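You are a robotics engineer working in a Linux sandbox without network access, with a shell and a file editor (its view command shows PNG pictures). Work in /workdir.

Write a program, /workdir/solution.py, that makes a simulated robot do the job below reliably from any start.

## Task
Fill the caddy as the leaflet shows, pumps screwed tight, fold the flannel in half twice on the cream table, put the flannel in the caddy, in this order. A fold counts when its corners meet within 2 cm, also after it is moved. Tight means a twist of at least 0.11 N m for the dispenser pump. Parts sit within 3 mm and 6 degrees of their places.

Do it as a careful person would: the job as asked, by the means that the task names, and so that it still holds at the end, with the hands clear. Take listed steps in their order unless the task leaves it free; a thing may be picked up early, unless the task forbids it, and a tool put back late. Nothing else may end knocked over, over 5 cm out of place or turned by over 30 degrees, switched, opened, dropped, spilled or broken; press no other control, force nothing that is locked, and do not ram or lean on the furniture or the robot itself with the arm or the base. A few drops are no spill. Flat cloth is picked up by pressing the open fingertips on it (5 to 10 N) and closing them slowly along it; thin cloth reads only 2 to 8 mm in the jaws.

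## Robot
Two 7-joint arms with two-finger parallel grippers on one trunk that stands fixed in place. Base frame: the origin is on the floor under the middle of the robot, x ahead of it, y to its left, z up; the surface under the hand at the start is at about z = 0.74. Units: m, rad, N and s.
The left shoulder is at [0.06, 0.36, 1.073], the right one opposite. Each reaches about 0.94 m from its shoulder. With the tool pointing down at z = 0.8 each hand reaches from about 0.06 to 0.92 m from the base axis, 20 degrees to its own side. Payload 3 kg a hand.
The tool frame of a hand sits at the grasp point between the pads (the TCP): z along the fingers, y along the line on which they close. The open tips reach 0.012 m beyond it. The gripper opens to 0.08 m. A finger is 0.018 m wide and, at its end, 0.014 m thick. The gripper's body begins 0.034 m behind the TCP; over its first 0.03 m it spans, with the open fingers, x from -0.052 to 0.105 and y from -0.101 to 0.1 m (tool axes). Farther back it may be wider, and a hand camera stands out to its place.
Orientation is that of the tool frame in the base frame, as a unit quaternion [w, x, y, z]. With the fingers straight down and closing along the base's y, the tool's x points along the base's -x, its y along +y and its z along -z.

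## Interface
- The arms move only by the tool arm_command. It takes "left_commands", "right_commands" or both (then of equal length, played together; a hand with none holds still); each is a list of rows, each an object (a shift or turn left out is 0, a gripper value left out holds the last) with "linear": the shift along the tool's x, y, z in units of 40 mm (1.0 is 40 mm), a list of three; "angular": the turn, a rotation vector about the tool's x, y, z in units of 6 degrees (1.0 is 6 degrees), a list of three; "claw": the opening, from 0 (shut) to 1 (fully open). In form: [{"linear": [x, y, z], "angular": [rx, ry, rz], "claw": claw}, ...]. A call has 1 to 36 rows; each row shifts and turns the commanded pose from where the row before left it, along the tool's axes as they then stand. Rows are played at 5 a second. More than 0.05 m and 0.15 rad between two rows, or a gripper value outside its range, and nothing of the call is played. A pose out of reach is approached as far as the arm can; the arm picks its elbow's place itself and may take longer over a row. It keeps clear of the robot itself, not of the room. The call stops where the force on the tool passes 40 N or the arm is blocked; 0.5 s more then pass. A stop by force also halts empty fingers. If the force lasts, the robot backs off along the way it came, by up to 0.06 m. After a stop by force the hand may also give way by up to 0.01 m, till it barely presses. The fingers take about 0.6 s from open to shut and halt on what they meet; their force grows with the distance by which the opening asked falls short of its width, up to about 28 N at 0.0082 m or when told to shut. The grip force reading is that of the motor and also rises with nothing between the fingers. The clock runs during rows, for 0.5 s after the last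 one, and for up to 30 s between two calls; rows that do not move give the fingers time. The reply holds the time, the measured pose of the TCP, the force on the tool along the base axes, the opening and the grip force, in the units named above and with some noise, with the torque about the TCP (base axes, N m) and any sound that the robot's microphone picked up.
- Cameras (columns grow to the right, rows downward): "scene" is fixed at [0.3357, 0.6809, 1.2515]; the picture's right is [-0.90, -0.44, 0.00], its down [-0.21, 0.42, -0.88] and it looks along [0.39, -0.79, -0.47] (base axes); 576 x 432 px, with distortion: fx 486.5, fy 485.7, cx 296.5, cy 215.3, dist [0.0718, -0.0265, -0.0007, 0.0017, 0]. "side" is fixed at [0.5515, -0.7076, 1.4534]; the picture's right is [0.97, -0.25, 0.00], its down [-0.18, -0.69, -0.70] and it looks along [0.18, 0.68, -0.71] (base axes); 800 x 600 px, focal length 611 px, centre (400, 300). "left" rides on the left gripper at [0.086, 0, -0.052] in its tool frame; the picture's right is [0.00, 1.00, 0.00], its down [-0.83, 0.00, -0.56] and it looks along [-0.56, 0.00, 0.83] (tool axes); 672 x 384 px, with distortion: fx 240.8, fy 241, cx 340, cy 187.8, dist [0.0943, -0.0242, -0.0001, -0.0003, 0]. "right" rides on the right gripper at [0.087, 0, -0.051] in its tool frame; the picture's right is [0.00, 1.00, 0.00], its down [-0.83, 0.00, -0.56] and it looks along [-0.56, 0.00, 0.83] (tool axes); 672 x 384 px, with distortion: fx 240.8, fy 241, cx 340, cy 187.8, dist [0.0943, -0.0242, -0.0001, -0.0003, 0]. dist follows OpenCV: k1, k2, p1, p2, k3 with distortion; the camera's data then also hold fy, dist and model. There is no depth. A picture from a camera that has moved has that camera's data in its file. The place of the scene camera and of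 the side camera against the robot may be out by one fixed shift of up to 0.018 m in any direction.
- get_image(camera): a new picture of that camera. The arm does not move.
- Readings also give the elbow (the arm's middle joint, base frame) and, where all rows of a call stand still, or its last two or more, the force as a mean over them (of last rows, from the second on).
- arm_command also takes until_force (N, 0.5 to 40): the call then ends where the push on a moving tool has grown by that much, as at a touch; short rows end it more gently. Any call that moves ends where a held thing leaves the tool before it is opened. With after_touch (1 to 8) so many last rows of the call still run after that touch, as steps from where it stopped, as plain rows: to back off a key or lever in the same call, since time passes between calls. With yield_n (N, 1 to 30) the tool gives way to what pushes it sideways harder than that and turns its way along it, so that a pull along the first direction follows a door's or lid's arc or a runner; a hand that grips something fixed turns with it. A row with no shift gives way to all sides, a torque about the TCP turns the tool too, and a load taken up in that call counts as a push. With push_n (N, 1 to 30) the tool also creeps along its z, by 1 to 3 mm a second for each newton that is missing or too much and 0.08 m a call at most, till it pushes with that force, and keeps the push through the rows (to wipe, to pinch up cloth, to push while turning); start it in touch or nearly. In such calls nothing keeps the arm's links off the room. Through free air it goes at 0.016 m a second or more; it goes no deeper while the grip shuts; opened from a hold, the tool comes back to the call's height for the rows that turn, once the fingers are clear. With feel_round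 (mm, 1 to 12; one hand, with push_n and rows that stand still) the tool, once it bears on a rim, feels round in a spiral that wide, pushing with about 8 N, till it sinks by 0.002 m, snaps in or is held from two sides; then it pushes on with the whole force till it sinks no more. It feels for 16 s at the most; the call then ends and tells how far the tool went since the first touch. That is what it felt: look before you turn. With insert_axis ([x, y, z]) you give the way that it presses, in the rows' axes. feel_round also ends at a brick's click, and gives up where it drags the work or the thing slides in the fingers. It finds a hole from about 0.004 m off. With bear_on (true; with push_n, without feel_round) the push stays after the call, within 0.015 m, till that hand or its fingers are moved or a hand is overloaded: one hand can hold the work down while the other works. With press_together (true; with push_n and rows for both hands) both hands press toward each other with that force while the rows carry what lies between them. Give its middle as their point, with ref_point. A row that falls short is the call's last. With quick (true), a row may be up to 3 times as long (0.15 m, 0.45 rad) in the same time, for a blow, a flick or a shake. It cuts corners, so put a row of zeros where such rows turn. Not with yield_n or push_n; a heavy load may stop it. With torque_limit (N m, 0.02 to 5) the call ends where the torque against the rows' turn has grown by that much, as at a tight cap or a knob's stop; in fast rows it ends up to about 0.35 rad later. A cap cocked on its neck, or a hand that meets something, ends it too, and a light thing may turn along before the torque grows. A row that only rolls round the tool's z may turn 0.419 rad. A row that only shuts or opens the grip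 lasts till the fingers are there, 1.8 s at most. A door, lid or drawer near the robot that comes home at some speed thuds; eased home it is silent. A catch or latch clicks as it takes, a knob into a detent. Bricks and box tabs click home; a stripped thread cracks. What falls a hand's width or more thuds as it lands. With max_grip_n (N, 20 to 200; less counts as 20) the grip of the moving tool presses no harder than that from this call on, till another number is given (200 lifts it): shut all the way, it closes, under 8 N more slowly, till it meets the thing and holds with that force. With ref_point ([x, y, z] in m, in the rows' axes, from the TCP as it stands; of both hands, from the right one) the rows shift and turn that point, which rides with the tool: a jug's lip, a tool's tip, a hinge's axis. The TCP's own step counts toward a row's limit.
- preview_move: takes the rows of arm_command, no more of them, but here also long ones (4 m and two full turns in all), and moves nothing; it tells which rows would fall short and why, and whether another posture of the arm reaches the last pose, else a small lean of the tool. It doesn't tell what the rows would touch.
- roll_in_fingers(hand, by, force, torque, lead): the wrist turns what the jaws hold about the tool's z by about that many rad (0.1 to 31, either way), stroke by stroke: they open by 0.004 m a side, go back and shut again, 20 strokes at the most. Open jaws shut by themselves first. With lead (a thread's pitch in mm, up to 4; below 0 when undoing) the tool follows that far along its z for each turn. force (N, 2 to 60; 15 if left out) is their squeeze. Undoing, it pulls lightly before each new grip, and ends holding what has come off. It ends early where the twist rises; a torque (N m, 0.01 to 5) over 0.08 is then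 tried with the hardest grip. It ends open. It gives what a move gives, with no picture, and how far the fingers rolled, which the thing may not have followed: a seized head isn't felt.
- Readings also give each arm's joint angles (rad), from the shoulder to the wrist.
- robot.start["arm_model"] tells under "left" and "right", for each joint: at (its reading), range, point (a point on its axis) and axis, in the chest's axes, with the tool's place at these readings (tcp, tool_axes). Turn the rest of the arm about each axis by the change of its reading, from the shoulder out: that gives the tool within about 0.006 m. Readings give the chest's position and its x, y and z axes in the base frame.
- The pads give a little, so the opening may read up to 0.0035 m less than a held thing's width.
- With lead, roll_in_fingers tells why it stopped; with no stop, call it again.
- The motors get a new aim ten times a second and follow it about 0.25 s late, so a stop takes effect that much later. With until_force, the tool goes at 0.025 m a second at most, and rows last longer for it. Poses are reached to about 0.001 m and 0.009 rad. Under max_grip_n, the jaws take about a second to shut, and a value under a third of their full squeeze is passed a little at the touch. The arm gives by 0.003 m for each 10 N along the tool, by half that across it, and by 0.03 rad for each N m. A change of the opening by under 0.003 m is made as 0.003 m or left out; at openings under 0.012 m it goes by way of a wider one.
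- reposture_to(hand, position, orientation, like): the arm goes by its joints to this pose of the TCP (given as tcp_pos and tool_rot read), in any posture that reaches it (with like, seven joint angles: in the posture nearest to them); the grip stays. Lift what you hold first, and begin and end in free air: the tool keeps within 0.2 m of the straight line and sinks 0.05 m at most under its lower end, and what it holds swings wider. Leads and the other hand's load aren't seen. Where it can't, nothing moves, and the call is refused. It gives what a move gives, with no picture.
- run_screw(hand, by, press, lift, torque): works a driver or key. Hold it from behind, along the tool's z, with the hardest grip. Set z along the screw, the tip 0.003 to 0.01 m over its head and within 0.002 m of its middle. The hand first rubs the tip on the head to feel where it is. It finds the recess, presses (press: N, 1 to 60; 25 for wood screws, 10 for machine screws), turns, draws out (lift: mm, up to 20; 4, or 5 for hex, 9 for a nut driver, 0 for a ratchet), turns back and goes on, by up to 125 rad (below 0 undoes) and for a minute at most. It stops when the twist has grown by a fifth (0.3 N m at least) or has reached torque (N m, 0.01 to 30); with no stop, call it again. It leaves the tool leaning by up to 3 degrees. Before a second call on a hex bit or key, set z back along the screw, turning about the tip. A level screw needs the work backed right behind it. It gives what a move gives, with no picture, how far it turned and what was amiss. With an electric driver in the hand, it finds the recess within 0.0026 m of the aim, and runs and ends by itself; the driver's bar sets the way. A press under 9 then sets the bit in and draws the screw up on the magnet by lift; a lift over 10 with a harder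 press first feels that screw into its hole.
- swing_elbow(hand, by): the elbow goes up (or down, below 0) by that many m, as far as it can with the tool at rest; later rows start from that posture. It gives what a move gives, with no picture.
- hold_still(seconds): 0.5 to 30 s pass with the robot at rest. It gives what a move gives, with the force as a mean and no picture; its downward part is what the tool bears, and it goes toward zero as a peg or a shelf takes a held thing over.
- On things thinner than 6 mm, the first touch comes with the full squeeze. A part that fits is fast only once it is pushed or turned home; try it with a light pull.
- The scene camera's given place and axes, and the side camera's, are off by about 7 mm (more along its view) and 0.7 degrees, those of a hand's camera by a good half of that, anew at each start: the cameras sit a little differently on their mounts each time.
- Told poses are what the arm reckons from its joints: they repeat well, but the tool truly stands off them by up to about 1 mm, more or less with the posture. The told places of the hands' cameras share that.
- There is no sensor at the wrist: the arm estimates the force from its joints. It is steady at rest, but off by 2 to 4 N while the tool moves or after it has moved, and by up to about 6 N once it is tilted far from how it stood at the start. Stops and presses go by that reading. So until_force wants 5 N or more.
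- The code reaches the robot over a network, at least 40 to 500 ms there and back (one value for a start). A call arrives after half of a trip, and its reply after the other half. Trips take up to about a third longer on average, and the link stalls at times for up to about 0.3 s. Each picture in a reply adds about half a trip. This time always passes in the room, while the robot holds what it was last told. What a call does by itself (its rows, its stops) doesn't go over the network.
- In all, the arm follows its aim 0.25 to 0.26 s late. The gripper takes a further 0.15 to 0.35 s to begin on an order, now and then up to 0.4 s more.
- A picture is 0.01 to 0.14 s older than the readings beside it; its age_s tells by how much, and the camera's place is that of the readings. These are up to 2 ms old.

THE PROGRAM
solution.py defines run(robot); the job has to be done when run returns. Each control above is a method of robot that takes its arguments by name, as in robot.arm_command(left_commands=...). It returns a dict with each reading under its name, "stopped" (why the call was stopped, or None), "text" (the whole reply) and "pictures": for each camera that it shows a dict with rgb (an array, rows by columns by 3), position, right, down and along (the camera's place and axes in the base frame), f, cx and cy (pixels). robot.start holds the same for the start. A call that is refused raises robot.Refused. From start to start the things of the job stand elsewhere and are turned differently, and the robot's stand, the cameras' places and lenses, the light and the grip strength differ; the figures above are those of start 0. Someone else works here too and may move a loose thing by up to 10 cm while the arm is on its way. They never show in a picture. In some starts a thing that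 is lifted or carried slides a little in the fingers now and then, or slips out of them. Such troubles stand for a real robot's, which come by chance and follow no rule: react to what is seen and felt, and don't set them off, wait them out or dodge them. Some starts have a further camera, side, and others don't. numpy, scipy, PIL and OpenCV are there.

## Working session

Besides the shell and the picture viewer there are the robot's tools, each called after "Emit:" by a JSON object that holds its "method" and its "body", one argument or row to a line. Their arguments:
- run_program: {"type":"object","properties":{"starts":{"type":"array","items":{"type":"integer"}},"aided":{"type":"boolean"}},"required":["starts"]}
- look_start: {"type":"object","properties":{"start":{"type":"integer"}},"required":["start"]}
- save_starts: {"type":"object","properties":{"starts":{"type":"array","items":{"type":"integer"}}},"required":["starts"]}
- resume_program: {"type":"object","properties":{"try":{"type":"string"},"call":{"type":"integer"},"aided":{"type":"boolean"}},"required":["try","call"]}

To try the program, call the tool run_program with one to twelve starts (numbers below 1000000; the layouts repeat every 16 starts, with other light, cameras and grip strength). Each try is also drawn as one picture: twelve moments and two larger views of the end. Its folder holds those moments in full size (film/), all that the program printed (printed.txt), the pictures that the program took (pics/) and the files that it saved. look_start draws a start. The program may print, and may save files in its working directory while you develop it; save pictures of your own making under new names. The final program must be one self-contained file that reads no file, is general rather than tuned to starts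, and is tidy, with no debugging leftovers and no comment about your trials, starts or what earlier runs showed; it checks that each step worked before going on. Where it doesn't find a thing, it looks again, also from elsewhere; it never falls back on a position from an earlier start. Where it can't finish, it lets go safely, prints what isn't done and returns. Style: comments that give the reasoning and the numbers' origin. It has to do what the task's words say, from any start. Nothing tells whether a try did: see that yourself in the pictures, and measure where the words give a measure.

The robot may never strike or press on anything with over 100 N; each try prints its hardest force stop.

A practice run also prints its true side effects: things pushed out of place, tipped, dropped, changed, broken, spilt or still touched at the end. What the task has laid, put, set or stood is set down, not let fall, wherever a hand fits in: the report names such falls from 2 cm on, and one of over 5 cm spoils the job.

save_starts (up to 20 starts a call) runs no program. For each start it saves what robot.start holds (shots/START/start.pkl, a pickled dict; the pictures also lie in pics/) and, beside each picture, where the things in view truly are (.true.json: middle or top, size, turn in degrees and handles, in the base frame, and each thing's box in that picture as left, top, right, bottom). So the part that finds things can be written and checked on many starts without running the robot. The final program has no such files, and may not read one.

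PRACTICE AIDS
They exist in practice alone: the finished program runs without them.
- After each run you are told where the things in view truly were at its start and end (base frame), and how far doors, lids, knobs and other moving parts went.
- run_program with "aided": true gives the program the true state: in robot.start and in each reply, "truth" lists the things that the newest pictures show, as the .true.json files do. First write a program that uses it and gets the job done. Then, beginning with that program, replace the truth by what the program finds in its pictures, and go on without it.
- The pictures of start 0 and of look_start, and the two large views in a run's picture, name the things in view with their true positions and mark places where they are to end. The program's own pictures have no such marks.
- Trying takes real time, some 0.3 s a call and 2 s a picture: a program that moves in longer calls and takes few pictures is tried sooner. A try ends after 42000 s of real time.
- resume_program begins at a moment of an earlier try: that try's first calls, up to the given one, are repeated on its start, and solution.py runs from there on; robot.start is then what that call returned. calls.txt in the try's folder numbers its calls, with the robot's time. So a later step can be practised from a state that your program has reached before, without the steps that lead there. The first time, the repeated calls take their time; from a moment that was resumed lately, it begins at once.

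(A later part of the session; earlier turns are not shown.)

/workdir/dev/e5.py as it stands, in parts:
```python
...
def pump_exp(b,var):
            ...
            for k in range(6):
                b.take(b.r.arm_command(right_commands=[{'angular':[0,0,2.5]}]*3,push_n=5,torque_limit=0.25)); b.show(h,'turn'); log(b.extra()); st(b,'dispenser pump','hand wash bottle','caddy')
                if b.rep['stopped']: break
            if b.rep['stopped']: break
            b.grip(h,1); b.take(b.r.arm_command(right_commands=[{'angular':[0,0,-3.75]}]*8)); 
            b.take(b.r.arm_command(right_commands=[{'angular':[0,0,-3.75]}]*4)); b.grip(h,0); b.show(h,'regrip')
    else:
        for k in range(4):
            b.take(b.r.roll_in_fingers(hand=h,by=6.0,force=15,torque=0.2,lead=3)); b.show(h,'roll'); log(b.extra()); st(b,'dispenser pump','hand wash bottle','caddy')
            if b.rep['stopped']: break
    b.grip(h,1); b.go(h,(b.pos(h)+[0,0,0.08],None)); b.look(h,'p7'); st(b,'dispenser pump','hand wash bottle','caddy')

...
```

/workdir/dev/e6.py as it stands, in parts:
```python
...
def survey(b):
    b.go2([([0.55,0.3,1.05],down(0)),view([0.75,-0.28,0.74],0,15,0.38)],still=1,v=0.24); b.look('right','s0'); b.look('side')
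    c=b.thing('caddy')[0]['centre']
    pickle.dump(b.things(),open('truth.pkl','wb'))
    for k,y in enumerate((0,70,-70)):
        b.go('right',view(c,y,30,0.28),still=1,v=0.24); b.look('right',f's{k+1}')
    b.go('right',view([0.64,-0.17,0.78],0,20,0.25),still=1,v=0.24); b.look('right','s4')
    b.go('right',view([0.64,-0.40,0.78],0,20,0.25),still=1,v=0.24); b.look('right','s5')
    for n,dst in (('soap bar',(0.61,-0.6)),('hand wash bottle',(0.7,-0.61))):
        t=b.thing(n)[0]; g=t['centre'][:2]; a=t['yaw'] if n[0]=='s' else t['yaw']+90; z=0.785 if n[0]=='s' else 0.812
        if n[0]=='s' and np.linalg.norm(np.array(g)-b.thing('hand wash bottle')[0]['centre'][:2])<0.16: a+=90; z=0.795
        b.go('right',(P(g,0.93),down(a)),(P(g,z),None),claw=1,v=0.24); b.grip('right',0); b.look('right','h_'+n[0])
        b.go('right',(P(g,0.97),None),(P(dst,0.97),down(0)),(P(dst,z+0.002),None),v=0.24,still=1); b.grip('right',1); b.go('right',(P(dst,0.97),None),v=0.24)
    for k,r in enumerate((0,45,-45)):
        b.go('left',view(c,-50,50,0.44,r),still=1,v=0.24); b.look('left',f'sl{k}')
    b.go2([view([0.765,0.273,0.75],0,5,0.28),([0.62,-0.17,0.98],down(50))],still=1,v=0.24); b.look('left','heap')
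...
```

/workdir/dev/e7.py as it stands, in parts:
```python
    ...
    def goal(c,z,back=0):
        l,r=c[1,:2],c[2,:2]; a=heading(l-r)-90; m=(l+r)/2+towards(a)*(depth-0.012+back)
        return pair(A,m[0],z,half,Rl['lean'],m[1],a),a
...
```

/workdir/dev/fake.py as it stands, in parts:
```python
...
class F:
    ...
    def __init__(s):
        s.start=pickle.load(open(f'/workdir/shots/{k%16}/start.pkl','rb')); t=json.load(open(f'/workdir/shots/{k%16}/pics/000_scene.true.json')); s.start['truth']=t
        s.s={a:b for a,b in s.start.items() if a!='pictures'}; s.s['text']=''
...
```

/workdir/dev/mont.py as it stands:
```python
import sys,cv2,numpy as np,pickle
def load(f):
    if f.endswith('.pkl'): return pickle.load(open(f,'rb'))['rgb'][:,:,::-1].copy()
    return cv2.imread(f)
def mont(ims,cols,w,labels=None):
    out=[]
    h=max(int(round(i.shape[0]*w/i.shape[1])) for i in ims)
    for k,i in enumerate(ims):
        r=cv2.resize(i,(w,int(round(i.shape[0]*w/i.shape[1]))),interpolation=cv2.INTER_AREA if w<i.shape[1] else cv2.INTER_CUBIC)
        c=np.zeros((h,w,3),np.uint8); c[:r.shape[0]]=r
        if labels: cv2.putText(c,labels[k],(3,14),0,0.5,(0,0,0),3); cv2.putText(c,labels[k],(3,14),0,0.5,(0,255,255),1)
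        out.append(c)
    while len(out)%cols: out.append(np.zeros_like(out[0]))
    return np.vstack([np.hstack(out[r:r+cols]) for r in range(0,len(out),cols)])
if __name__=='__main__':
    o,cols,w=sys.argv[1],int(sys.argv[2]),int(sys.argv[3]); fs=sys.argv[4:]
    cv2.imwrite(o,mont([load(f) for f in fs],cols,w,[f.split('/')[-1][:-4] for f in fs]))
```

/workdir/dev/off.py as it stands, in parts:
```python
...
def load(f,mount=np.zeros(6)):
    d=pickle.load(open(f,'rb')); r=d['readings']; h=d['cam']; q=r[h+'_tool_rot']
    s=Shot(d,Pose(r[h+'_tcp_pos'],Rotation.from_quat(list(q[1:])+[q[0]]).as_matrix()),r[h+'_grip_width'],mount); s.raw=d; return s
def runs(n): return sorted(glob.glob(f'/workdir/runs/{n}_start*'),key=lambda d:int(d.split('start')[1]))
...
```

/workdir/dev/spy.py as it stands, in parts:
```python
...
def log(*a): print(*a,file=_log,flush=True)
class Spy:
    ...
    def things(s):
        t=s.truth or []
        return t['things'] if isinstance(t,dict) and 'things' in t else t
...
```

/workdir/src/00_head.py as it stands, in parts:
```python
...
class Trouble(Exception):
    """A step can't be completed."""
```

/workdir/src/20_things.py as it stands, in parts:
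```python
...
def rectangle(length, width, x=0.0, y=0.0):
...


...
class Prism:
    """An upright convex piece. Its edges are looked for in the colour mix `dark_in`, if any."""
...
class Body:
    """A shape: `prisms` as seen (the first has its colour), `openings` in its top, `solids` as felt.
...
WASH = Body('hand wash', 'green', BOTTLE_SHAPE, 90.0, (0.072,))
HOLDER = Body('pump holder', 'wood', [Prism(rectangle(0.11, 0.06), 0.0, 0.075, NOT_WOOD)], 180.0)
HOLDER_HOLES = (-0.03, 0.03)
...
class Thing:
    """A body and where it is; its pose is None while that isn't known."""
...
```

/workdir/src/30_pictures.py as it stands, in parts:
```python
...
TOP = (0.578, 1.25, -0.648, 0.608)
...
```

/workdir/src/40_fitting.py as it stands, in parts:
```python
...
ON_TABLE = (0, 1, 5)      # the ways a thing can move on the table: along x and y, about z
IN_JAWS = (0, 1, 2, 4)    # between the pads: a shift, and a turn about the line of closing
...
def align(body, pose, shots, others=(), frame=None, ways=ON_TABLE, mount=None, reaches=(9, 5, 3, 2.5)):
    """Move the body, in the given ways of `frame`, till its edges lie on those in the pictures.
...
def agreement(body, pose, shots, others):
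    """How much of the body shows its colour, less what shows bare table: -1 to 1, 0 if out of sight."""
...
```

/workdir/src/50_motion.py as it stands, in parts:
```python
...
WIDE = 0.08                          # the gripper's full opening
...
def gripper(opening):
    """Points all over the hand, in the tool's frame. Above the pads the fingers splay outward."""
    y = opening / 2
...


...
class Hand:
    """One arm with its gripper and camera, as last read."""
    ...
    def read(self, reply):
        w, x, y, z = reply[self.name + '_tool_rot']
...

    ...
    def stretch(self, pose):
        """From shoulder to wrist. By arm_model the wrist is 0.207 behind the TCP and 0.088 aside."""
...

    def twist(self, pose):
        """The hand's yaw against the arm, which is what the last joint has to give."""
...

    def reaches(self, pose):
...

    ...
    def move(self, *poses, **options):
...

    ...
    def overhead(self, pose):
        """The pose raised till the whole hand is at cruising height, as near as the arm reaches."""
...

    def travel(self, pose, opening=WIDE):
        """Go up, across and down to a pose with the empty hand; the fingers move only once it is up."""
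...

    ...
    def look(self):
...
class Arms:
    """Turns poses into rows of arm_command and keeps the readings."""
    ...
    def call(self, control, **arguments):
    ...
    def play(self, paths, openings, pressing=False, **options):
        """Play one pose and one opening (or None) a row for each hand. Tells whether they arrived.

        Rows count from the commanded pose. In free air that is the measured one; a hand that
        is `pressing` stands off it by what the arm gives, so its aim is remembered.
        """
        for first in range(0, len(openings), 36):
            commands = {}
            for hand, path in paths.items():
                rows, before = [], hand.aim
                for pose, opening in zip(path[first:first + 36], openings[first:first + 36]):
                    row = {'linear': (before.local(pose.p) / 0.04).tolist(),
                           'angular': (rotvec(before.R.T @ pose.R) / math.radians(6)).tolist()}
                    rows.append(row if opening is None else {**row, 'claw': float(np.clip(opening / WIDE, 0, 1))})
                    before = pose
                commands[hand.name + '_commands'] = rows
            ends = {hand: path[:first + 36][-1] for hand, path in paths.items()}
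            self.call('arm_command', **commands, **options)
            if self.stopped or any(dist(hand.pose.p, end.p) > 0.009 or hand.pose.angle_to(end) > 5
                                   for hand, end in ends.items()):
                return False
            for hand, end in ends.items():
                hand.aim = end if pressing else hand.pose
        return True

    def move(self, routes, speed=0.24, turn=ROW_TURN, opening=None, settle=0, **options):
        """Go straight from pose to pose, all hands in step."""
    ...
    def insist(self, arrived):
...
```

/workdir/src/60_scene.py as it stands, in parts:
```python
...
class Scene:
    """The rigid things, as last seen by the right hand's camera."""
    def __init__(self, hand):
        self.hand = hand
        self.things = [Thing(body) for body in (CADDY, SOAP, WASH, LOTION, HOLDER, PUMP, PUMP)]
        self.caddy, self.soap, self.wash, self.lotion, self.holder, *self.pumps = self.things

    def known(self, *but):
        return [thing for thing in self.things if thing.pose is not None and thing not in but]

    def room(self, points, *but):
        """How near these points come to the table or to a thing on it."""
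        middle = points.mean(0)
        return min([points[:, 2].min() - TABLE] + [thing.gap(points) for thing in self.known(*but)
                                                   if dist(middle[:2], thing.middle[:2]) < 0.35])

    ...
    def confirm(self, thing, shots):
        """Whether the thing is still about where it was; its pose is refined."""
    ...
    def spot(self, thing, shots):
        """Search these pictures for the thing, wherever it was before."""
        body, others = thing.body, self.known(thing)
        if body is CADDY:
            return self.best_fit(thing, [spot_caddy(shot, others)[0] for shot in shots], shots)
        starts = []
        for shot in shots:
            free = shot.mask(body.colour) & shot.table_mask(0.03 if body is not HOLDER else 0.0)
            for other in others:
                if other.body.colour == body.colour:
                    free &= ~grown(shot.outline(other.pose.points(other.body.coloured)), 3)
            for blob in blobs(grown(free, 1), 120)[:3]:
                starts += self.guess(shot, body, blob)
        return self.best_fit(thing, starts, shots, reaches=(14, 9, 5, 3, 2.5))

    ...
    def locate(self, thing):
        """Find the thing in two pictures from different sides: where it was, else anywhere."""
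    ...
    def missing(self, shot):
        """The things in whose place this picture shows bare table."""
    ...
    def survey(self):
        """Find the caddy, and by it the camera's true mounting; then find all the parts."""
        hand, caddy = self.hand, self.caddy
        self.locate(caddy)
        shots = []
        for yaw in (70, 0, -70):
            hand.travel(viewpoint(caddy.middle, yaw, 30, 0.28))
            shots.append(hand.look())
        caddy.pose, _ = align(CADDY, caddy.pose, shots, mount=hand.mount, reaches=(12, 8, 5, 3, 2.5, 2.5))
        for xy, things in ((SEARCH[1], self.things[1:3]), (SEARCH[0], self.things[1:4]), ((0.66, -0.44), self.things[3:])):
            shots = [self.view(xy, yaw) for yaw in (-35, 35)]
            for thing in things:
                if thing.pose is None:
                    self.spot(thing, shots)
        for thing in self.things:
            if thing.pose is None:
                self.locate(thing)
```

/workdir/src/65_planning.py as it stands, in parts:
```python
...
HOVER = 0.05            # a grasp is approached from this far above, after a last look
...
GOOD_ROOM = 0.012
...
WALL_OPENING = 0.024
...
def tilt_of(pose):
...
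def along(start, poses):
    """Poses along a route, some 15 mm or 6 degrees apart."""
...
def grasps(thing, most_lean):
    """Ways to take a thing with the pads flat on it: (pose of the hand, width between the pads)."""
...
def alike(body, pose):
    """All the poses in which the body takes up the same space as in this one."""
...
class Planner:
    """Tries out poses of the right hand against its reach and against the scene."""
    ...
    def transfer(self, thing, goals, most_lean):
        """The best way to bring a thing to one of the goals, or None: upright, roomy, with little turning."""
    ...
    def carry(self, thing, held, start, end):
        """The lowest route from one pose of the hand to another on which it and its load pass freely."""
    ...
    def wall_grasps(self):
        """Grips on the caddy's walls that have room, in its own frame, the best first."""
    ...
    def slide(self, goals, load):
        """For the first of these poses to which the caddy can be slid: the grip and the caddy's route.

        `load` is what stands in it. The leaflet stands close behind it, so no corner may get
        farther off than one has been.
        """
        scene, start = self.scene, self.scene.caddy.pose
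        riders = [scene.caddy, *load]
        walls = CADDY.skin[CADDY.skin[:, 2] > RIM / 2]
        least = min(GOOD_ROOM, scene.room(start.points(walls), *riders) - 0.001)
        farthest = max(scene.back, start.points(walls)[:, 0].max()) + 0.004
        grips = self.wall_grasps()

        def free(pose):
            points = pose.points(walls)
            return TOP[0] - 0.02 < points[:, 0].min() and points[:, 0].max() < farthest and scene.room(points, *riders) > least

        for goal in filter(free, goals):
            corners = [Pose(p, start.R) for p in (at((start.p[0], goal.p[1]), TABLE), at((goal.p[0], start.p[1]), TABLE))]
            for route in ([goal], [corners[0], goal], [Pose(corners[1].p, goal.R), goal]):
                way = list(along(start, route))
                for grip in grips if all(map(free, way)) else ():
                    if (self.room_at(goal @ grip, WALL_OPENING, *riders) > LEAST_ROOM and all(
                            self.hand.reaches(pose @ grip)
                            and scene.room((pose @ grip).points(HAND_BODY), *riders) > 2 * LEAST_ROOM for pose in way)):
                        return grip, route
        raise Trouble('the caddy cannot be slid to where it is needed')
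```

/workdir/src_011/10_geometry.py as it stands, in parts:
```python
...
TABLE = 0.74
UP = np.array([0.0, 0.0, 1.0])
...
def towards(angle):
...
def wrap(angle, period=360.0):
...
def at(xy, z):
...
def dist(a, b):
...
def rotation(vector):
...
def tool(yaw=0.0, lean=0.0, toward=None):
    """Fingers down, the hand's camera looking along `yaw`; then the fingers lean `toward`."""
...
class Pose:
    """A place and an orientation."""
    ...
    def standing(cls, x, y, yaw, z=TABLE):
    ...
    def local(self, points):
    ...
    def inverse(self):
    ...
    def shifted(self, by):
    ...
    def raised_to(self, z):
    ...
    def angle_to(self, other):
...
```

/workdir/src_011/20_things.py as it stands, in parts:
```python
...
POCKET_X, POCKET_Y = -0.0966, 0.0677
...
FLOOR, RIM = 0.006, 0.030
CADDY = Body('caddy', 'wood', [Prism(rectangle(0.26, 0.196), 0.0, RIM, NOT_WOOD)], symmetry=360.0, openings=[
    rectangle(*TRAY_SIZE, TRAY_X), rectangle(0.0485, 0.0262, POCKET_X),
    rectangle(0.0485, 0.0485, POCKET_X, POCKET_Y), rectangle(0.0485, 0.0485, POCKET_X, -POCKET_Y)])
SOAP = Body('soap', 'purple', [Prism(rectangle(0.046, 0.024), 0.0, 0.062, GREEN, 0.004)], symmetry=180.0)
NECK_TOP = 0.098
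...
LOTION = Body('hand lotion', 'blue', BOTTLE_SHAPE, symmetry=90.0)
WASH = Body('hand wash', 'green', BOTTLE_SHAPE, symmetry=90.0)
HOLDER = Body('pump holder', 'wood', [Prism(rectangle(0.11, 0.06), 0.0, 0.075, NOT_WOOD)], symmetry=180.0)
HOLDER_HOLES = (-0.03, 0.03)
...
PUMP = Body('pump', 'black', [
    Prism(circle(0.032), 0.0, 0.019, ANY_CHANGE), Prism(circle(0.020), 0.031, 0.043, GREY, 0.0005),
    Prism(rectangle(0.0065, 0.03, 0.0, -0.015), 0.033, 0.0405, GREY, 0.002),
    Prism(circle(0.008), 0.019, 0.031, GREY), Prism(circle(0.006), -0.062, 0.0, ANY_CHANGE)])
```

View /workdir/v/a.png

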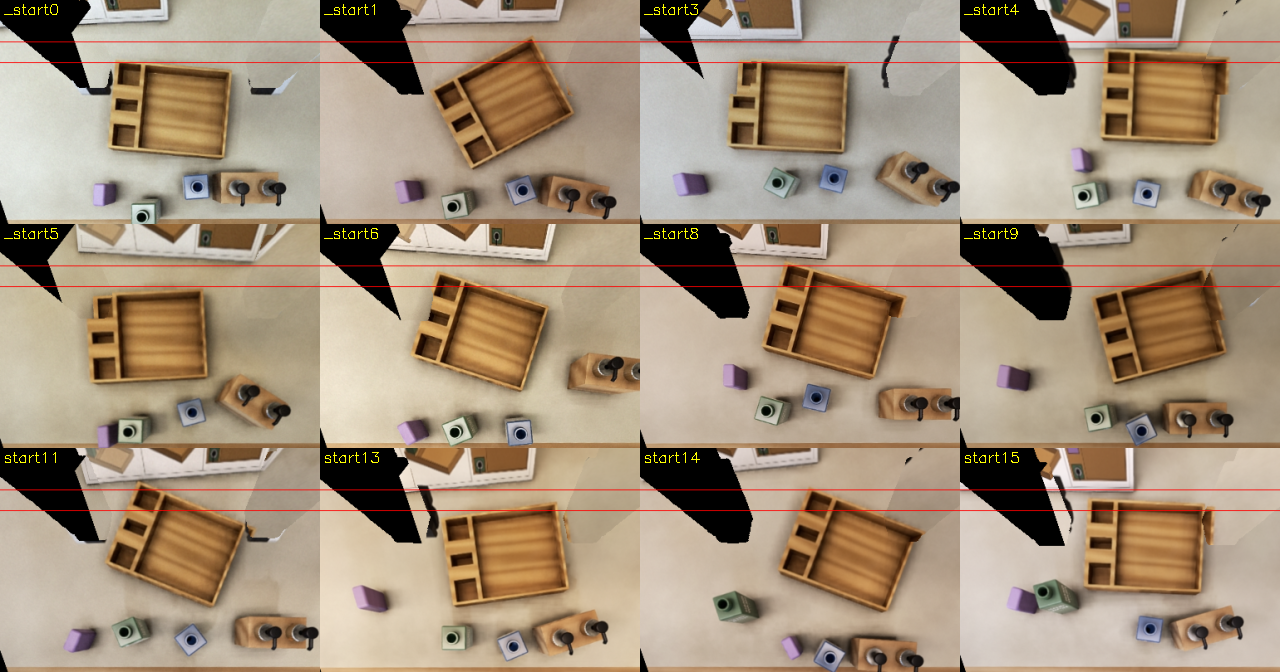

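```bash
cd /workdir; python3 - <<'E'
s=open('src/65_planning.py').read()
old=s[s.index('        `load` is what stands in it.'):s.index('        for goal in filter(free, goals):')]
new='''        `load` is what stands in it. The leaflet stands just behind it, 0.97 m off or more and up to
        6 degrees askew: past 0.95 m the caddy keeps in front of such a line through its first place.
        """
        scene, start = self.scene, self.scene.caddy.pose
        riders = [scene.caddy, *load]
        walls = CADDY.skin[CADDY.skin[:, 2] > RIM / 2]
        least = min(GOOD_ROOM, scene.room(start.points(walls), *riders) - 0.001)
        backs = [max(pose.points(walls), key=lambda point: point[0]) for pose in (scene.home, start)]
        grips = self.wall_grasps()

        def free(pose):
            points = pose.points(walls)
            limit = np.max([x + 0.005 - 0.1 * np.abs(points[:, 1] - y) for x, y, _ in backs], axis=0)
            return (np.all(points[:, 0] < np.maximum(limit, 0.95)) and points[:, 0].min() > TOP[0] - 0.02
                    and scene.room(points, *riders) > least)

'''
s=s.replace(old,new)
open('src/65_planning.py','w').write(s)
s=open('src/60_scene.py').read()
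s=s.replace('''        self.caddy, self.soap, self.wash, self.lotion, self.holder, *self.pumps = self.things
''','''        self.caddy, self.soap, self.wash, self.lotion, self.holder, *self.pumps = self.things
        self.home = None        # where the caddy stood before the robot moved it
        self.heaps = []         # the flannel, as something to keep clear of
''').replace("for thing in self.known(*but)\n","for thing in self.known(*but) + self.heaps\n")
s=s.replace("""reaches=(12, 8, 5, 3, 2.5, 2.5))
""","""reaches=(12, 8, 5, 3, 2.5, 2.5))
        self.home = caddy.pose
""")
open('src/60_scene.py','w').write(s)
E
cat > src/70_filling.py <<'E'
# ---------------------------------------------------------------------------------------------
# Filling the caddy
# ---------------------------------------------------------------------------------------------
UPRIGHT_REACH = 0.77      # from the shoulder, with the fingers straight down and 12 mm to spare
LOOSE, TIGHT = NECK_TOP - 0.003, NECK_TOP - 0.012     # the collar's height on its bottle: 3 turns of 3 mm
PITCH_MM = 3.0
TWIST = 0.2               # N m: well over the 0.11 asked for, since the arm only estimates it
# Where a part lands on a rim, it is tried again so far beside (in the hand's axes).
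PROBES = np.array([(0, 0), (0, 0), (2, 0), (-2, 0), (0, 2), (0, -2), (3.5, 0), (-3.5, 0)]) / 1000


def retried(step, recover, tries):
    """Run a step; after a trouble, recover and run it again."""
    for left in reversed(range(tries)):
        try:
            return step()
        except Trouble as trouble:
            if not left:
                raise
            print('Trying again:', trouble)
            recover()


def misfit(thing, place):
    """How far a thing is from a place: (m, degrees)."""
    return (dist(thing.middle, place.points(thing.body.middle)),
            min(thing.pose.angle_to(pose) for pose in alike(thing.body, place)))


class Filling:
    """The leaflet's steps, done by the right hand."""

    def __init__(self, arms, scene):
        self.arms, self.scene, self.hand = arms, scene, scene.hand
        self.planner = Planner(scene)
        self.load = []            # what has been put in the caddy
        self.carried = None       # (thing, its pose in the hand, its width, where it came from)
        self.doubts = []          # things to be located again after a trouble
        self.pockets = {scene.soap: 0.0, scene.wash: -POCKET_Y, scene.lotion: POCKET_Y}

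    def pocket(self, part):
        return self.scene.caddy.pose @ Pose.standing(POCKET_X, self.pockets[part], 0.0, FLOOR)

    def neck(self, bottle, height):
        """A pump's place on a bottle. The leaflet has the spouts toward the caddy's front."""
        return Pose(bottle.pose.points(UP * height), self.scene.caddy.pose.R)

    def check(self, *things):
        """One look: these things must be where they were thought to be, and no other one gone."""
        scene, shot = self.scene, self.hand.look()
        before = [thing.pose for thing in things]
        gone = [thing for thing, pose in zip(things, before)
                if not scene.confirm(thing, [shot]) or misfit(thing, pose)[0] > 0.008]
        gone += [thing for thing in scene.missing(shot) if thing not in gone + [self.carried and self.carried[0]]]
        if gone:
            self.doubts += gone
            raise Trouble(f'the {gone[0].body.name} is not where it was')
        return shot

    def descend(self, pose, force):
        """Go down slowly, stopping at a touch. One stop may be the force estimate's own noise."""
        for _ in range(2):
            if self.hand.move(pose, speed=0.025, settle=1, until_force=force):
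                return True
            if self.hand.pose.p[2] - pose.p[2] < 0.008:
                break
        return False

    def grasp(self, thing, held, opening, width):
        """Close the fingers on a thing so that it has the pose `held` in the hand."""
        hand = self.hand
        hand.travel((thing.pose @ held.inverse()).shifted(UP * HOVER), opening)
        self.check(thing)
        self.doubts.append(thing)
        pose = thing.pose @ held.inverse()
        self.arms.insist(self.descend(pose, 8))
        hand.grip(0.0)
        if abs(hand.width - width) > 0.0045:
            hand.grip(opening)
            raise Trouble(f'the fingers missed the {thing.body.name}')
        # The pads centre the thing and square it; the hand's own small miss stays in the other two axes.
        return held.shifted(hand.pose.local(pose.p) * [1, 0, 1])

    def follow(self, arrived=True):
        """After a move with something in the hand: is it still there, and where is it now?"""
        thing, held, width, _ = self.carried
        thing.pose = self.hand.pose @ held
        if self.hand.width < width - 0.007:
            self.carried, thing.pose = None, thing.pose.raised_to(TABLE)
            raise Trouble(f'the {thing.body.name} slipped out of the fingers')
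        self.arms.insist(arrived)

    def refit_in_hand(self, shot):
        """Follow a slide in the fingers. A change under 1.5 mm is within the fit's own error."""
        thing, held, width, origin = self.carried
        others = self.scene.known(thing)
        starts = [thing.pose.shifted(-UP * sunk) for sunk in (0.0, 0.006)]
        pose, share = max((align(thing.body, start, [shot], others, self.hand.pose, IN_JAWS, reaches=(12, 7, 4, 2.5))
                           for start in starts), key=lambda fit: fit[1])
        change = np.abs(pose.points(thing.body.corners) - thing.pose.points(thing.body.corners)).max()
        if share > 0.55 and change > 0.003:
            seen = self.hand.pose.inverse() @ pose
            self.carried = thing, seen.shifted([0.0, held.p[1] - seen.p[1], 0.0]), width, origin
            self.follow()

    def move_to(self, thing, plan, place, bases, depth):
        """Carry a thing to place(), which depends on the things `bases`, and lower it `depth` into there."""
        hand = self.hand
        variant = place().inverse() @ plan.goal
        self.carried = thing, self.grasp(thing, plan.held, plan.opening, plan.width), plan.width, thing.pose

        def hand_pose(above):
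            return (place() @ variant @ self.carried[1].inverse()).shifted(UP * above)

        route = self.planner.carry(thing, self.carried[1], hand.pose, hand_pose(depth + 0.014))
        self.follow(hand.move(route[0], speed=0.08))
        self.follow(hand.move(*route[1:], speed=0.14, turn=6, settle=2))
        for probe in PROBES:
            self.refit_in_hand(self.check(*bases))
            aside = at(towards(hand.pose.yaw) * probe[0] + towards(hand.pose.yaw + 90) * probe[1], 0.0)
            self.follow(hand.move(hand_pose(depth + 0.01).shifted(aside), speed=0.04, turn=3, settle=1))
            self.descend(hand_pose(-0.005).shifted(aside), 6)
            self.follow()
            if hand.pose.p[2] - hand_pose(0.0).p[2] < 0.009:
                return
            self.follow(hand.move(hand_pose(depth + 0.014), speed=0.06, settle=2))
        raise Trouble(f'the {thing.body.name} does not go into its place')

    def release(self):
        self.hand.grip(self.carried[2] + 0.01)
        self.carried = None

    def set_back(self):
        """Stand what is in the hand where it came from."""
        thing, held, _, origin = self.carried
        pose = origin @ held.inverse()
        try:
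            self.hand.move(*self.planner.carry(thing, held, self.hand.pose, pose.shifted(UP * 0.012)), speed=0.08)
            self.descend(pose.shifted(-UP * 0.004), 6)
        finally:
            thing.pose = origin
            self.release()

    def recover(self):
        if self.carried:
            self.set_back()
        caddy = self.scene.caddy
        for thing in sorted(set(self.doubts), key=self.scene.things.index):
            before = thing.pose
            self.scene.locate(thing)
            if thing is caddy:
                self.ride(before)
        self.doubts = []

    def ride(self, before):
        """What stands in the caddy has gone along with it."""
        for thing in self.load:
            thing.pose = self.scene.caddy.pose @ before.inverse() @ thing.pose

    def slide(self, goals):
        """Slide the caddy over the table by one of its walls, to the first of the goals that is open."""
        hand, caddy = self.hand, self.scene.caddy
        grip, route = self.planner.slide(goals, self.load)
        self.grasp(caddy, grip.inverse(), WALL_OPENING, 0.007)
        start, offset = caddy.pose, (caddy.pose @ grip).p - hand.pose.p
        hand.move(*[(pose @ grip).shifted(-offset * UP) for pose in along(start, route)], speed=0.07, turn=3, settle=1)
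        reached = hand.pose @ grip.inverse()
        caddy.pose = Pose.standing(*reached.xy, reached.yaw)
        self.ride(start)
        hand.grip(WALL_OPENING)
        self.recover()

    def bring_within_reach(self, part):
        """Slide the caddy so that this part's pocket, and if it can be the later ones, come in upright reach."""
        start, shoulder = self.scene.caddy.pose, self.hand.shoulder

        def beyond(pose):
            return np.array([max(dist(pose.points([POCKET_X, y, 0.0])[:2], shoulder[:2]) - UPRIGHT_REACH, 0.0)
                             for y in (self.pockets[part], -POCKET_Y, POCKET_Y)])

        options = [(beyond(pose) @ [20, 4, 4] + math.hypot(dx, dy) + abs(turn) / 1000, pose)
                   for dx, dy, turn in itertools.product(np.arange(-0.18, 0.01, 0.02), np.arange(-0.03, 0.22, 0.03),
                                                         range(0, 76, 15))
                   for pose in [Pose.standing(*(start.xy + [dx, dy]), start.yaw + turn)]
                   if beyond(pose)[0] < 0.6 * beyond(start)[0]]
        if options:
            self.slide([pose for _, pose in sorted(options, key=lambda option: option[0])])

    def plan(self, thing, place, part):
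        """A way to bring a thing to place(), which is over the pocket of `part`."""
        def best(lean):
            return self.planner.transfer(thing, alike(thing.body, place()), lean)

        lean = 0 if thing.body is PUMP else 20
        plan = best(lean)
        if plan is None:
            self.bring_within_reach(part)
            plan = best(lean) or best(2 * lean)
        if plan is None:
            raise Trouble(f'the {thing.body.name} cannot be taken where it is')
        return plan

    def put_in(self, part):
        def place():
            return self.pocket(part)

        if misfit(part, place())[0] > 0.004:
            self.move_to(part, self.plan(part, place, part), place, [self.scene.caddy], RIM - FLOOR)
            self.release()
            part.pose = place()
            self.hand.travel(self.hand.overhead(self.hand.pose))
            self.check(self.scene.caddy, part)
        off, turned = misfit(part, place())
        if off > 0.004 or turned > 8:
            raise Trouble(f'the {part.body.name} does not sit in its pocket')
        self.load.append(part)
        self.doubts = []

    def screw(self, by, **options):
        reply = self.arms.call('roll_in_fingers', hand=self.hand.name, by=by, force=15,
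                               lead=math.copysign(PITCH_MM, by), **options)
        return abs(reply['fingers rolled'])

    def fit_pump(self, bottle):
        scene, hand = self.scene, self.hand
        pump = min((pump for pump in scene.pumps if pump not in self.load), key=lambda pump: dist(pump.middle, bottle.middle))

        def place():
            return self.neck(bottle, LOOSE)

        self.move_to(pump, self.plan(pump, place, bottle), place, [scene.caddy, bottle], 0.062)
        self.carried = None
        rolled = self.screw(ROLL, torque=TWIST)
        hand.grip(WIDE)
        pump.pose = self.neck(bottle, LOOSE - rolled / 2 / math.pi * 0.003)
        self.load.append(pump)
        self.doubts = []

    def put_back(self):
        """Slide the caddy home. The fold needs room, so it may stop up to 35 mm short, to the right."""
        home = self.scene.home

        def cost(pose):
            intrusion = pose.points([POCKET_X, -POCKET_Y, 0.0])[1] + 0.13
            return 3 * max(intrusion, 0.0) + dist(pose.p, home.p) + abs(wrap(pose.yaw - home.yaw)) / 500

        goals = [Pose.standing(*(home.xy + [dx, dy]), home.yaw + turn) for dx, dy, turn in itertools.product(
            (0.0, -0.01, -0.02, -0.03), np.arange(-0.035, 0.036, 0.007), (0, 5, 10, -5)) if math.hypot(dx, dy) < 0.037]
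        self.slide(sorted(goals, key=cost))
        if dist(self.scene.caddy.pose.p, home.p) > 0.043 or abs(wrap(self.scene.caddy.pose.yaw - home.yaw)) > 18:
            raise Trouble('the caddy is not back in its place')


E
cat > dev/r1.py <<'E'
ROLL=3.0
def truth_pose(name,near=None):
    ts=S.thing(name)
    if not ts: return None
    t=min(ts,key=lambda t:dist(t['centre'],near)) if near is not None else ts[0]
    return t
NAMES={'caddy':'caddy','soap':'soap bar','hand wash':'hand wash bottle','hand lotion':'hand lotion bottle','pump holder':'pump holder','pump':'dispenser pump'}
def err(thing,pose=None):
    pose=pose or thing.pose; b=thing.body
    c=pose.points([0,-0.007,-0.0095] if b is PUMP else [0,0,b.corners[:,2].max()/2]); t=truth_pose(NAMES[b.name],c)
    if t is None: return b.name+' ?'
    e=(c-np.array(t['centre']))*1000
    return '%s e=%.1f,%.1f,%.1f y%.1f tilt %s/%.1f'%(b.name,*e,wrap(pose.yaw-t['yaw'],b.symmetry),t.get('tilt'),math.degrees(math.acos(min(1,pose.R[2,2]))))
def spy_on(cls,name,after):
    f=getattr(cls,name)
    def g(self,*a,**k):
        try: r=f(self,*a,**k)
        except Trouble as e: log('  !',name,e); raise
        after(self,r,*a,**k); return r
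    setattr(cls,name,g)
def instrument():
    f0=align
    def al(body,pose,shots,others=(),frame=None,ways=ON_TABLE,**k):
        p,q=f0(body,pose,shots,others,frame,ways,**k); al.last=q
        if ways==IN_JAWS: log('  jaws q%.2f'%q,err(Thing(body,p)),'| was',err(Thing(body,pose)))
        return p,q
    globals()['align']=al
    spy_on(Scene,'best_fit',lambda s,r,t,st,sh,**k: log('  fit',r,len(st),'q%.2f'%getattr(al,'last',0),t.pose is not None and ('a%.2f '%agreement(t.body,t.pose,sh,s.known(t))+err(t))))
    spy_on(Planner,'transfer',lambda s,r,t,g,l: log('plan',t.body.name,l,r and ('cost %.0f w %.3f op %.3f pick'%(r.cost,r.width,r.opening),(t.pose@r.held.inverse()).p,round(s.hand.twist(t.pose@r.held.inverse())),round(tilt_of(t.pose@r.held.inverse())),'put',round(s.hand.twist(r.goal@r.held.inverse())))))
    spy_on(Planner,'slide',lambda s,r,g,l: log('slide grip',r[0].p,round(r[0].yaw),round(tilt_of(r[0])),'from',s.scene.caddy.pose.xy,round(s.scene.caddy.pose.yaw),'to',[(p.xy,round(p.yaw)) for p in r[1]]))
    spy_on(Filling,'descend',lambda s,r,p,f: log('descend',r,'dz %.1f'%(1000*(s.hand.pose.p[2]-p.p[2])),'w',s.hand.width,s.hand.force,'#%d t=%.0f'%(S.k,S.last['time'])))
    spy_on(Filling,'screw',lambda s,r,*a,**k: log('screw',r,s.arms.stopped,s.hand.pose.p))
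    spy_on(Filling,'fit_pump',lambda s,r,b: (s.hand.travel(s.hand.overhead(s.hand.pose)),s.hand.look(),log('pump end',err(s.load[-1]),err(b))))
def run(robot):
    global S
    S=Spy(robot); A=Arms(S); t0=time.time(); instrument()
    try:
        L,R=A.hands
        L.travel(Pose([0.5,0.36,1.03],tool(0)))
        sc=Scene(R); sc.survey(); log('survey',*[err(t) for t in sc.things],R.mount,S.last['time'],sep='\n  ')
        pickle.dump({'right':R.mount},open('mounts.pkl','wb'))
        F=Filling(A,sc)
        for part in (sc.soap,sc.wash,sc.lotion): retried(lambda:F.put_in(part),F.recover,4); log('DONE',part.body.name,S.last['time'])
        for b in (sc.lotion,sc.wash): retried(lambda:F.fit_pump(b),F.recover,3); log('DONE pump',S.last['time'])
        retried(F.put_back,F.recover,3); print('all',end=' ')
    except Exception as e:
        log(traceback.format_exc()); print('EXC',str(e)[:80])
    print(round(time.time()-t0),S.last['time'])
E
cat > dev/sim.py <<'E'
# kinematic stub with perfect perception, for the rigid steps: tests planning, reach and collisions
import sys,pickle,json,glob,time,os,io,contextlib
from off import *
ROLL=19
def layout(k):
    if k<16:
        T={}
        for f in glob.glob(f'/workdir/shots/{k}/pics/*.true.json'):
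            d=json.load(open(f)); d=d['things'] if isinstance(d,dict) else d
            T.update({t['name']:t for t in d if 'centre' in t})
        T.setdefault('pump holder',dict(centre=[0.65,-0.45],yaw=-100))
        return [Pose.standing(*T[n]['centre'][:2],T[n]['yaw']) for n in('caddy','soap bar','hand wash bottle','hand lotion bottle','pump holder')]
    r=np.random.RandomState(k); U=r.uniform
    while True:
        P=[Pose.standing(U(.79,.855),U(-.35,-.17),U(-120,-60)),Pose.standing(U(.595,.73),U(-.23,0),U(-33,33)),Pose.standing(U(.595,.73),U(-.225,-.1),U(-122,-58)),Pose.standing(U(.6,.68),U(-.33,-.275),U(-122,-53)),Pose.standing(U(.6,.725),U(-.505,-.39),U(-122,-60))]
        W=[Thing(b,p) for b,p in zip((CADDY,SOAP,WASH,LOTION,HOLDER),P)]
        if all(max(a.gap(b.pose.points(b.body.skin)),b.gap(a.pose.points(a.body.skin)))>0.012 for a,b in itertools.combinations(W,2)): return P
class Stub:
    class Refused(Exception): pass
    def __init__(s,k):
        s.start=pickle.load(open(f'/workdir/shots/{k%16}/start.pkl','rb')); s.s={a:b for a,b in s.start.items() if a!='pictures'}; s.notes=[]; s.low=(1,None)
    def arm_command(s,**kw):
        for h in('left','right'):
            rows=kw.get(h+'_commands')
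            if not rows: continue
            q=s.s[h+'_tool_rot']; R=Rotation.from_quat(list(q[1:])+[q[0]]).as_matrix(); p=np.array(s.s[h+'_tcp_pos']); hand=getattr(s.A,h)
            for r in rows:
                l=np.array(r['linear'])*.04; a=np.radians(np.array(r['angular'])*6); assert np.linalg.norm(l)<=.05 and np.linalg.norm(a)<=.15
                p=p+R@l; R=R@rotation(a); P=Pose(p,R)
                if 'claw' in r: s.s[h+'_grip_width']=r['claw']*.08 if r['claw']>0 else s.w
                if hand.stretch(P)>0.70 or not -116<hand.twist(P)*(1 if h=='right' else -1)<175: s.notes.append(('FAR',p.round(3),round(hand.stretch(P),3),round(hand.twist(P))))
                if h=='right' and s.sc.caddy.pose is not None and not s.sliding:
                    ro=s.sc.room(P.points(gripper(round(s.s[h+'_grip_width'],3))),*([s.F.carried[0]] if s.F.carried else s.skip))
                    if ro<s.low[0]: s.low=(ro,p.round(3))
            q=Rotation.from_matrix(R).as_quat(); s.s[h+'_tool_rot']=[q[3],*q[:3]]; s.s[h+'_tcp_pos']=p; n=len(rows)
        s.s['time']+=n*.2+.8
        return dict(s.s)
    def roll_in_fingers(s,**k): s.s['right_grip_width']=0.048; return {**s.s,'fingers rolled':18.8,'stopped':'the twist at the wrist rose'}
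Hand.look=lambda s:None
Scene.confirm=lambda s,t,sh:True
Scene.missing=lambda s,sh:[]
Filling.refit_in_hand=lambda s,sh:None
def one(k,prep=None):
    st=Stub(k); A=st.A=Arms(st); sc=st.sc=Scene(A.right); F=st.F=Filling(A,sc); st.skip=[]; st.sliding=False; out=[]
    for t,p in zip(sc.things,layout(k)): t.pose=p
    for t,x in zip(sc.pumps,HOLDER_HOLES): t.pose=sc.holder.pose@Pose.standing(x,0,0,0.075)
    sc.home=sc.caddy.pose; sc.heaps=[Thing(Body('f','pink',[Prism(rectangle(0.2,0.22),0,0.04)]),Pose.standing(0.77,0.28,0))]
    g=F.grasp
    def grasp(t,held,op,w):
        st.w=w; st.skip=[t]; r=g(t,held,op,w); st.sliding=t is sc.caddy; P=A.right.pose
        if not st.sliding: out.append('%s %d/%d'%(t.body.name[-4:],tilt_of(P),A.right.twist(P)))
        return r
    F.grasp=grasp; sl=F.slide
    def slide(goals):
        a=sc.caddy.pose; sl(goals); st.sliding=False; st.skip=[]; b=sc.caddy.pose; out.append('SLIDE(%d,%d,%d)'%(*((b.xy-a.xy)*1000),b.yaw-a.yaw))
    F.slide=slide; t0=time.time()
    if prep: prep(sc)
    try:
        for part in (sc.soap,sc.wash,sc.lotion): F.put_in(part)
        for b in (sc.lotion,sc.wash): F.fit_pump(b)
        F.put_back(); out.append('off %d,%d,%d'%(*((sc.caddy.pose.xy-sc.home.xy)*1000),sc.caddy.pose.yaw-sc.home.yaw))
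    except Trouble as e: out.append('FAIL '+str(e))
    print(k,*out,'low %.1f'%(st.low[0]*1000),st.notes[:1],'t%d cpu%d'%(st.s['time'],time.time()-t0),flush=True)
if __name__=='__main__':
    for k in eval(sys.argv[1]): one(k)
E
./py dev/sim.py 'range(16)'
```

```text
0 SLIDE(-40,0,15) soap 9/64 wash 0/75 tion 9/-90 SLIDE(-20,0,15) FAIL the pump cannot be taken where it is low 2.1 [] t96 cpu5
1 soap 0/-101 wash 0/-5 tion 10/-73 SLIDE(-19,0,14) FAIL the pump cannot be taken where it is low 2.1 [] t79 cpu3
2 SLIDE(-60,89,60) soap 0/81 wash 0/-106 tion 0/2 SLIDE(0,0,14) FAIL the pump cannot be taken where it is low 5.0 [] t106 cpu4
3 soap 19/74 wash 0/48 SLIDE(-100,60,45) tion 0/-19 FAIL the pump cannot be taken where it is low 9.6 [] t86 cpu3
4 SLIDE(-60,0,15) soap 19/-9 wash 0/-96 tion 9/-18 SLIDE(0,0,15) FAIL the pump cannot be taken where it is low 2.1 [] t98 cpu4
5 SLIDE(-60,90,30) FAIL the soap cannot be taken where it is low 9.3 [] t19 cpu3
6 soap 19/-87 wash 0/-83 SLIDE(-80,60,45) tion 0/0 FAIL the pump cannot be taken where it is low 9.6 [] t81 cpu6
7 soap 19/-88 wash 0/-13 SLIDE(-40,0,45) tion 0/-96 FAIL the pump cannot be taken where it is low 9.6 [] t80 cpu2
8 soap 19/68 wash 0/57 SLIDE(-39,150,75) tion 0/68 SLIDE(-20,0,0) FAIL the pump cannot be taken where it is low 2.6 [] t108 cpu3
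9 soap 0/52 wash 0/-94 SLIDE(-40,0,15) FAIL the hand lotion cannot be taken where it is low 5.0 [] t58 cpu3
10 soap 9/-53 wash 0/-98 SLIDE(-40,-30,29) tion 0/-74 FAIL the pump cannot be taken where it is low 8.0 [] t87 cpu3
11 SLIDE(-60,0,15) soap 0/37 wash 0/6 SLIDE(-20,89,45) tion 0/31 FAIL the pump cannot be taken where it is low 5.0 [] t93 cpu4
12 SLIDE(-60,-30,29) soap 0/61 wash 0/-89 tion 9/11 SLIDE(0,0,29) FAIL the pump cannot be taken where it is low 2.1 [] t100 cpu4
13 soap 0/77 wash 0/-105 SLIDE(-40,-29,15) FAIL the hand lotion cannot be taken where it is low 5.0 [] t61 cpu2
14 SLIDE(-40,0,45) soap 0/15 wash 0/-3 tion 9/53 SLIDE(0,0,14) FAIL the pump cannot be taken where it is low 3.0 [] t97 cpu3
15 SLIDE(-20,-29,15) soap 29/-43 wash 0/-4 SLIDE(-60,120,29) tion 0/-103 FAIL the pump cannot be taken where it is low 3.8 [] t105 cpu4
```

```bash
cd /workdir; cat > /tmp/t5.py <<'E'
from sim import *
for k,idx in((9,3),(9,5),(5,1)):
    st=Stub(k); A=st.A=Arms(st); sc=Scene(A.right); P=Planner(sc)
    for t,p in zip(sc.things,layout(k)): t.pose=p
    for t,x in zip(sc.pumps,HOLDER_HOLES): t.pose=sc.holder.pose@Pose.standing(x,0,0,0.075)
    if idx==3: sc.soap.pose=sc.wash.pose=None
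    t=sc.things[idx]
    for g,w in grasps(t,0):
        pts=g.points(gripper(w+0.012))
        print(k,t.body.name,'z%.3f'%g.p[2],'twist',round(A.right.twist(g)),A.right.reaches(g),[(o.body.name,round(o.gap(pts)*1000,1)) for o in sc.known(t) if o.gap(pts)<0.012])
E
./py /tmp/t5.py
```

```text
9 hand lotion z0.812 twist -162 False [('pump holder', np.float64(9.0)), ('pump', np.float64(-0.2))]
9 hand lotion z0.812 twist 18 True [('pump holder', np.float64(9.0)), ('pump', np.float64(-0.2))]
9 hand lotion z0.812 twist -72 True [('pump', np.float64(8.3))]
9 hand lotion z0.812 twist 108 True [('pump', np.float64(-2.7))]
9 pump z0.829 twist -180 False [('pump holder', np.float64(2.0)), ('pump', np.float64(2.6))]
9 pump z0.829 twist 0 True [('pump holder', np.float64(2.0)), ('pump', np.float64(2.6))]
5 soap z0.786 twist -110 False [('hand wash', np.float64(-1.0))]
5 soap z0.793 twist -110 False [('hand wash', np.float64(5.0))]
5 soap z0.759 twist -110 False [('hand wash', np.float64(-13.0))]
5 soap z0.786 twist 70 True [('hand wash', np.float64(-4.0))]
5 soap z0.793 twist 70 True [('hand wash', np.float64(-3.0))]
5 soap z0.759 twist 70 True [('hand wash', np.float64(-19.4))]
5 soap z0.786 twist -20 True [('hand wash', np.float64(-5.1))]
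5 soap z0.793 twist -20 True [('hand wash', np.float64(-5.1))]
5 soap z0.759 twist -20 True [('hand wash', np.float64(-20.1))]
5 soap z0.786 twist 160 False [('hand wash', np.float64(-5.1))]
5 soap z0.793 twist 160 False [('hand wash', np.float64(-5.1))]
5 soap z0.759 twist 160 False [('hand wash', np.float64(-20.1))]
```

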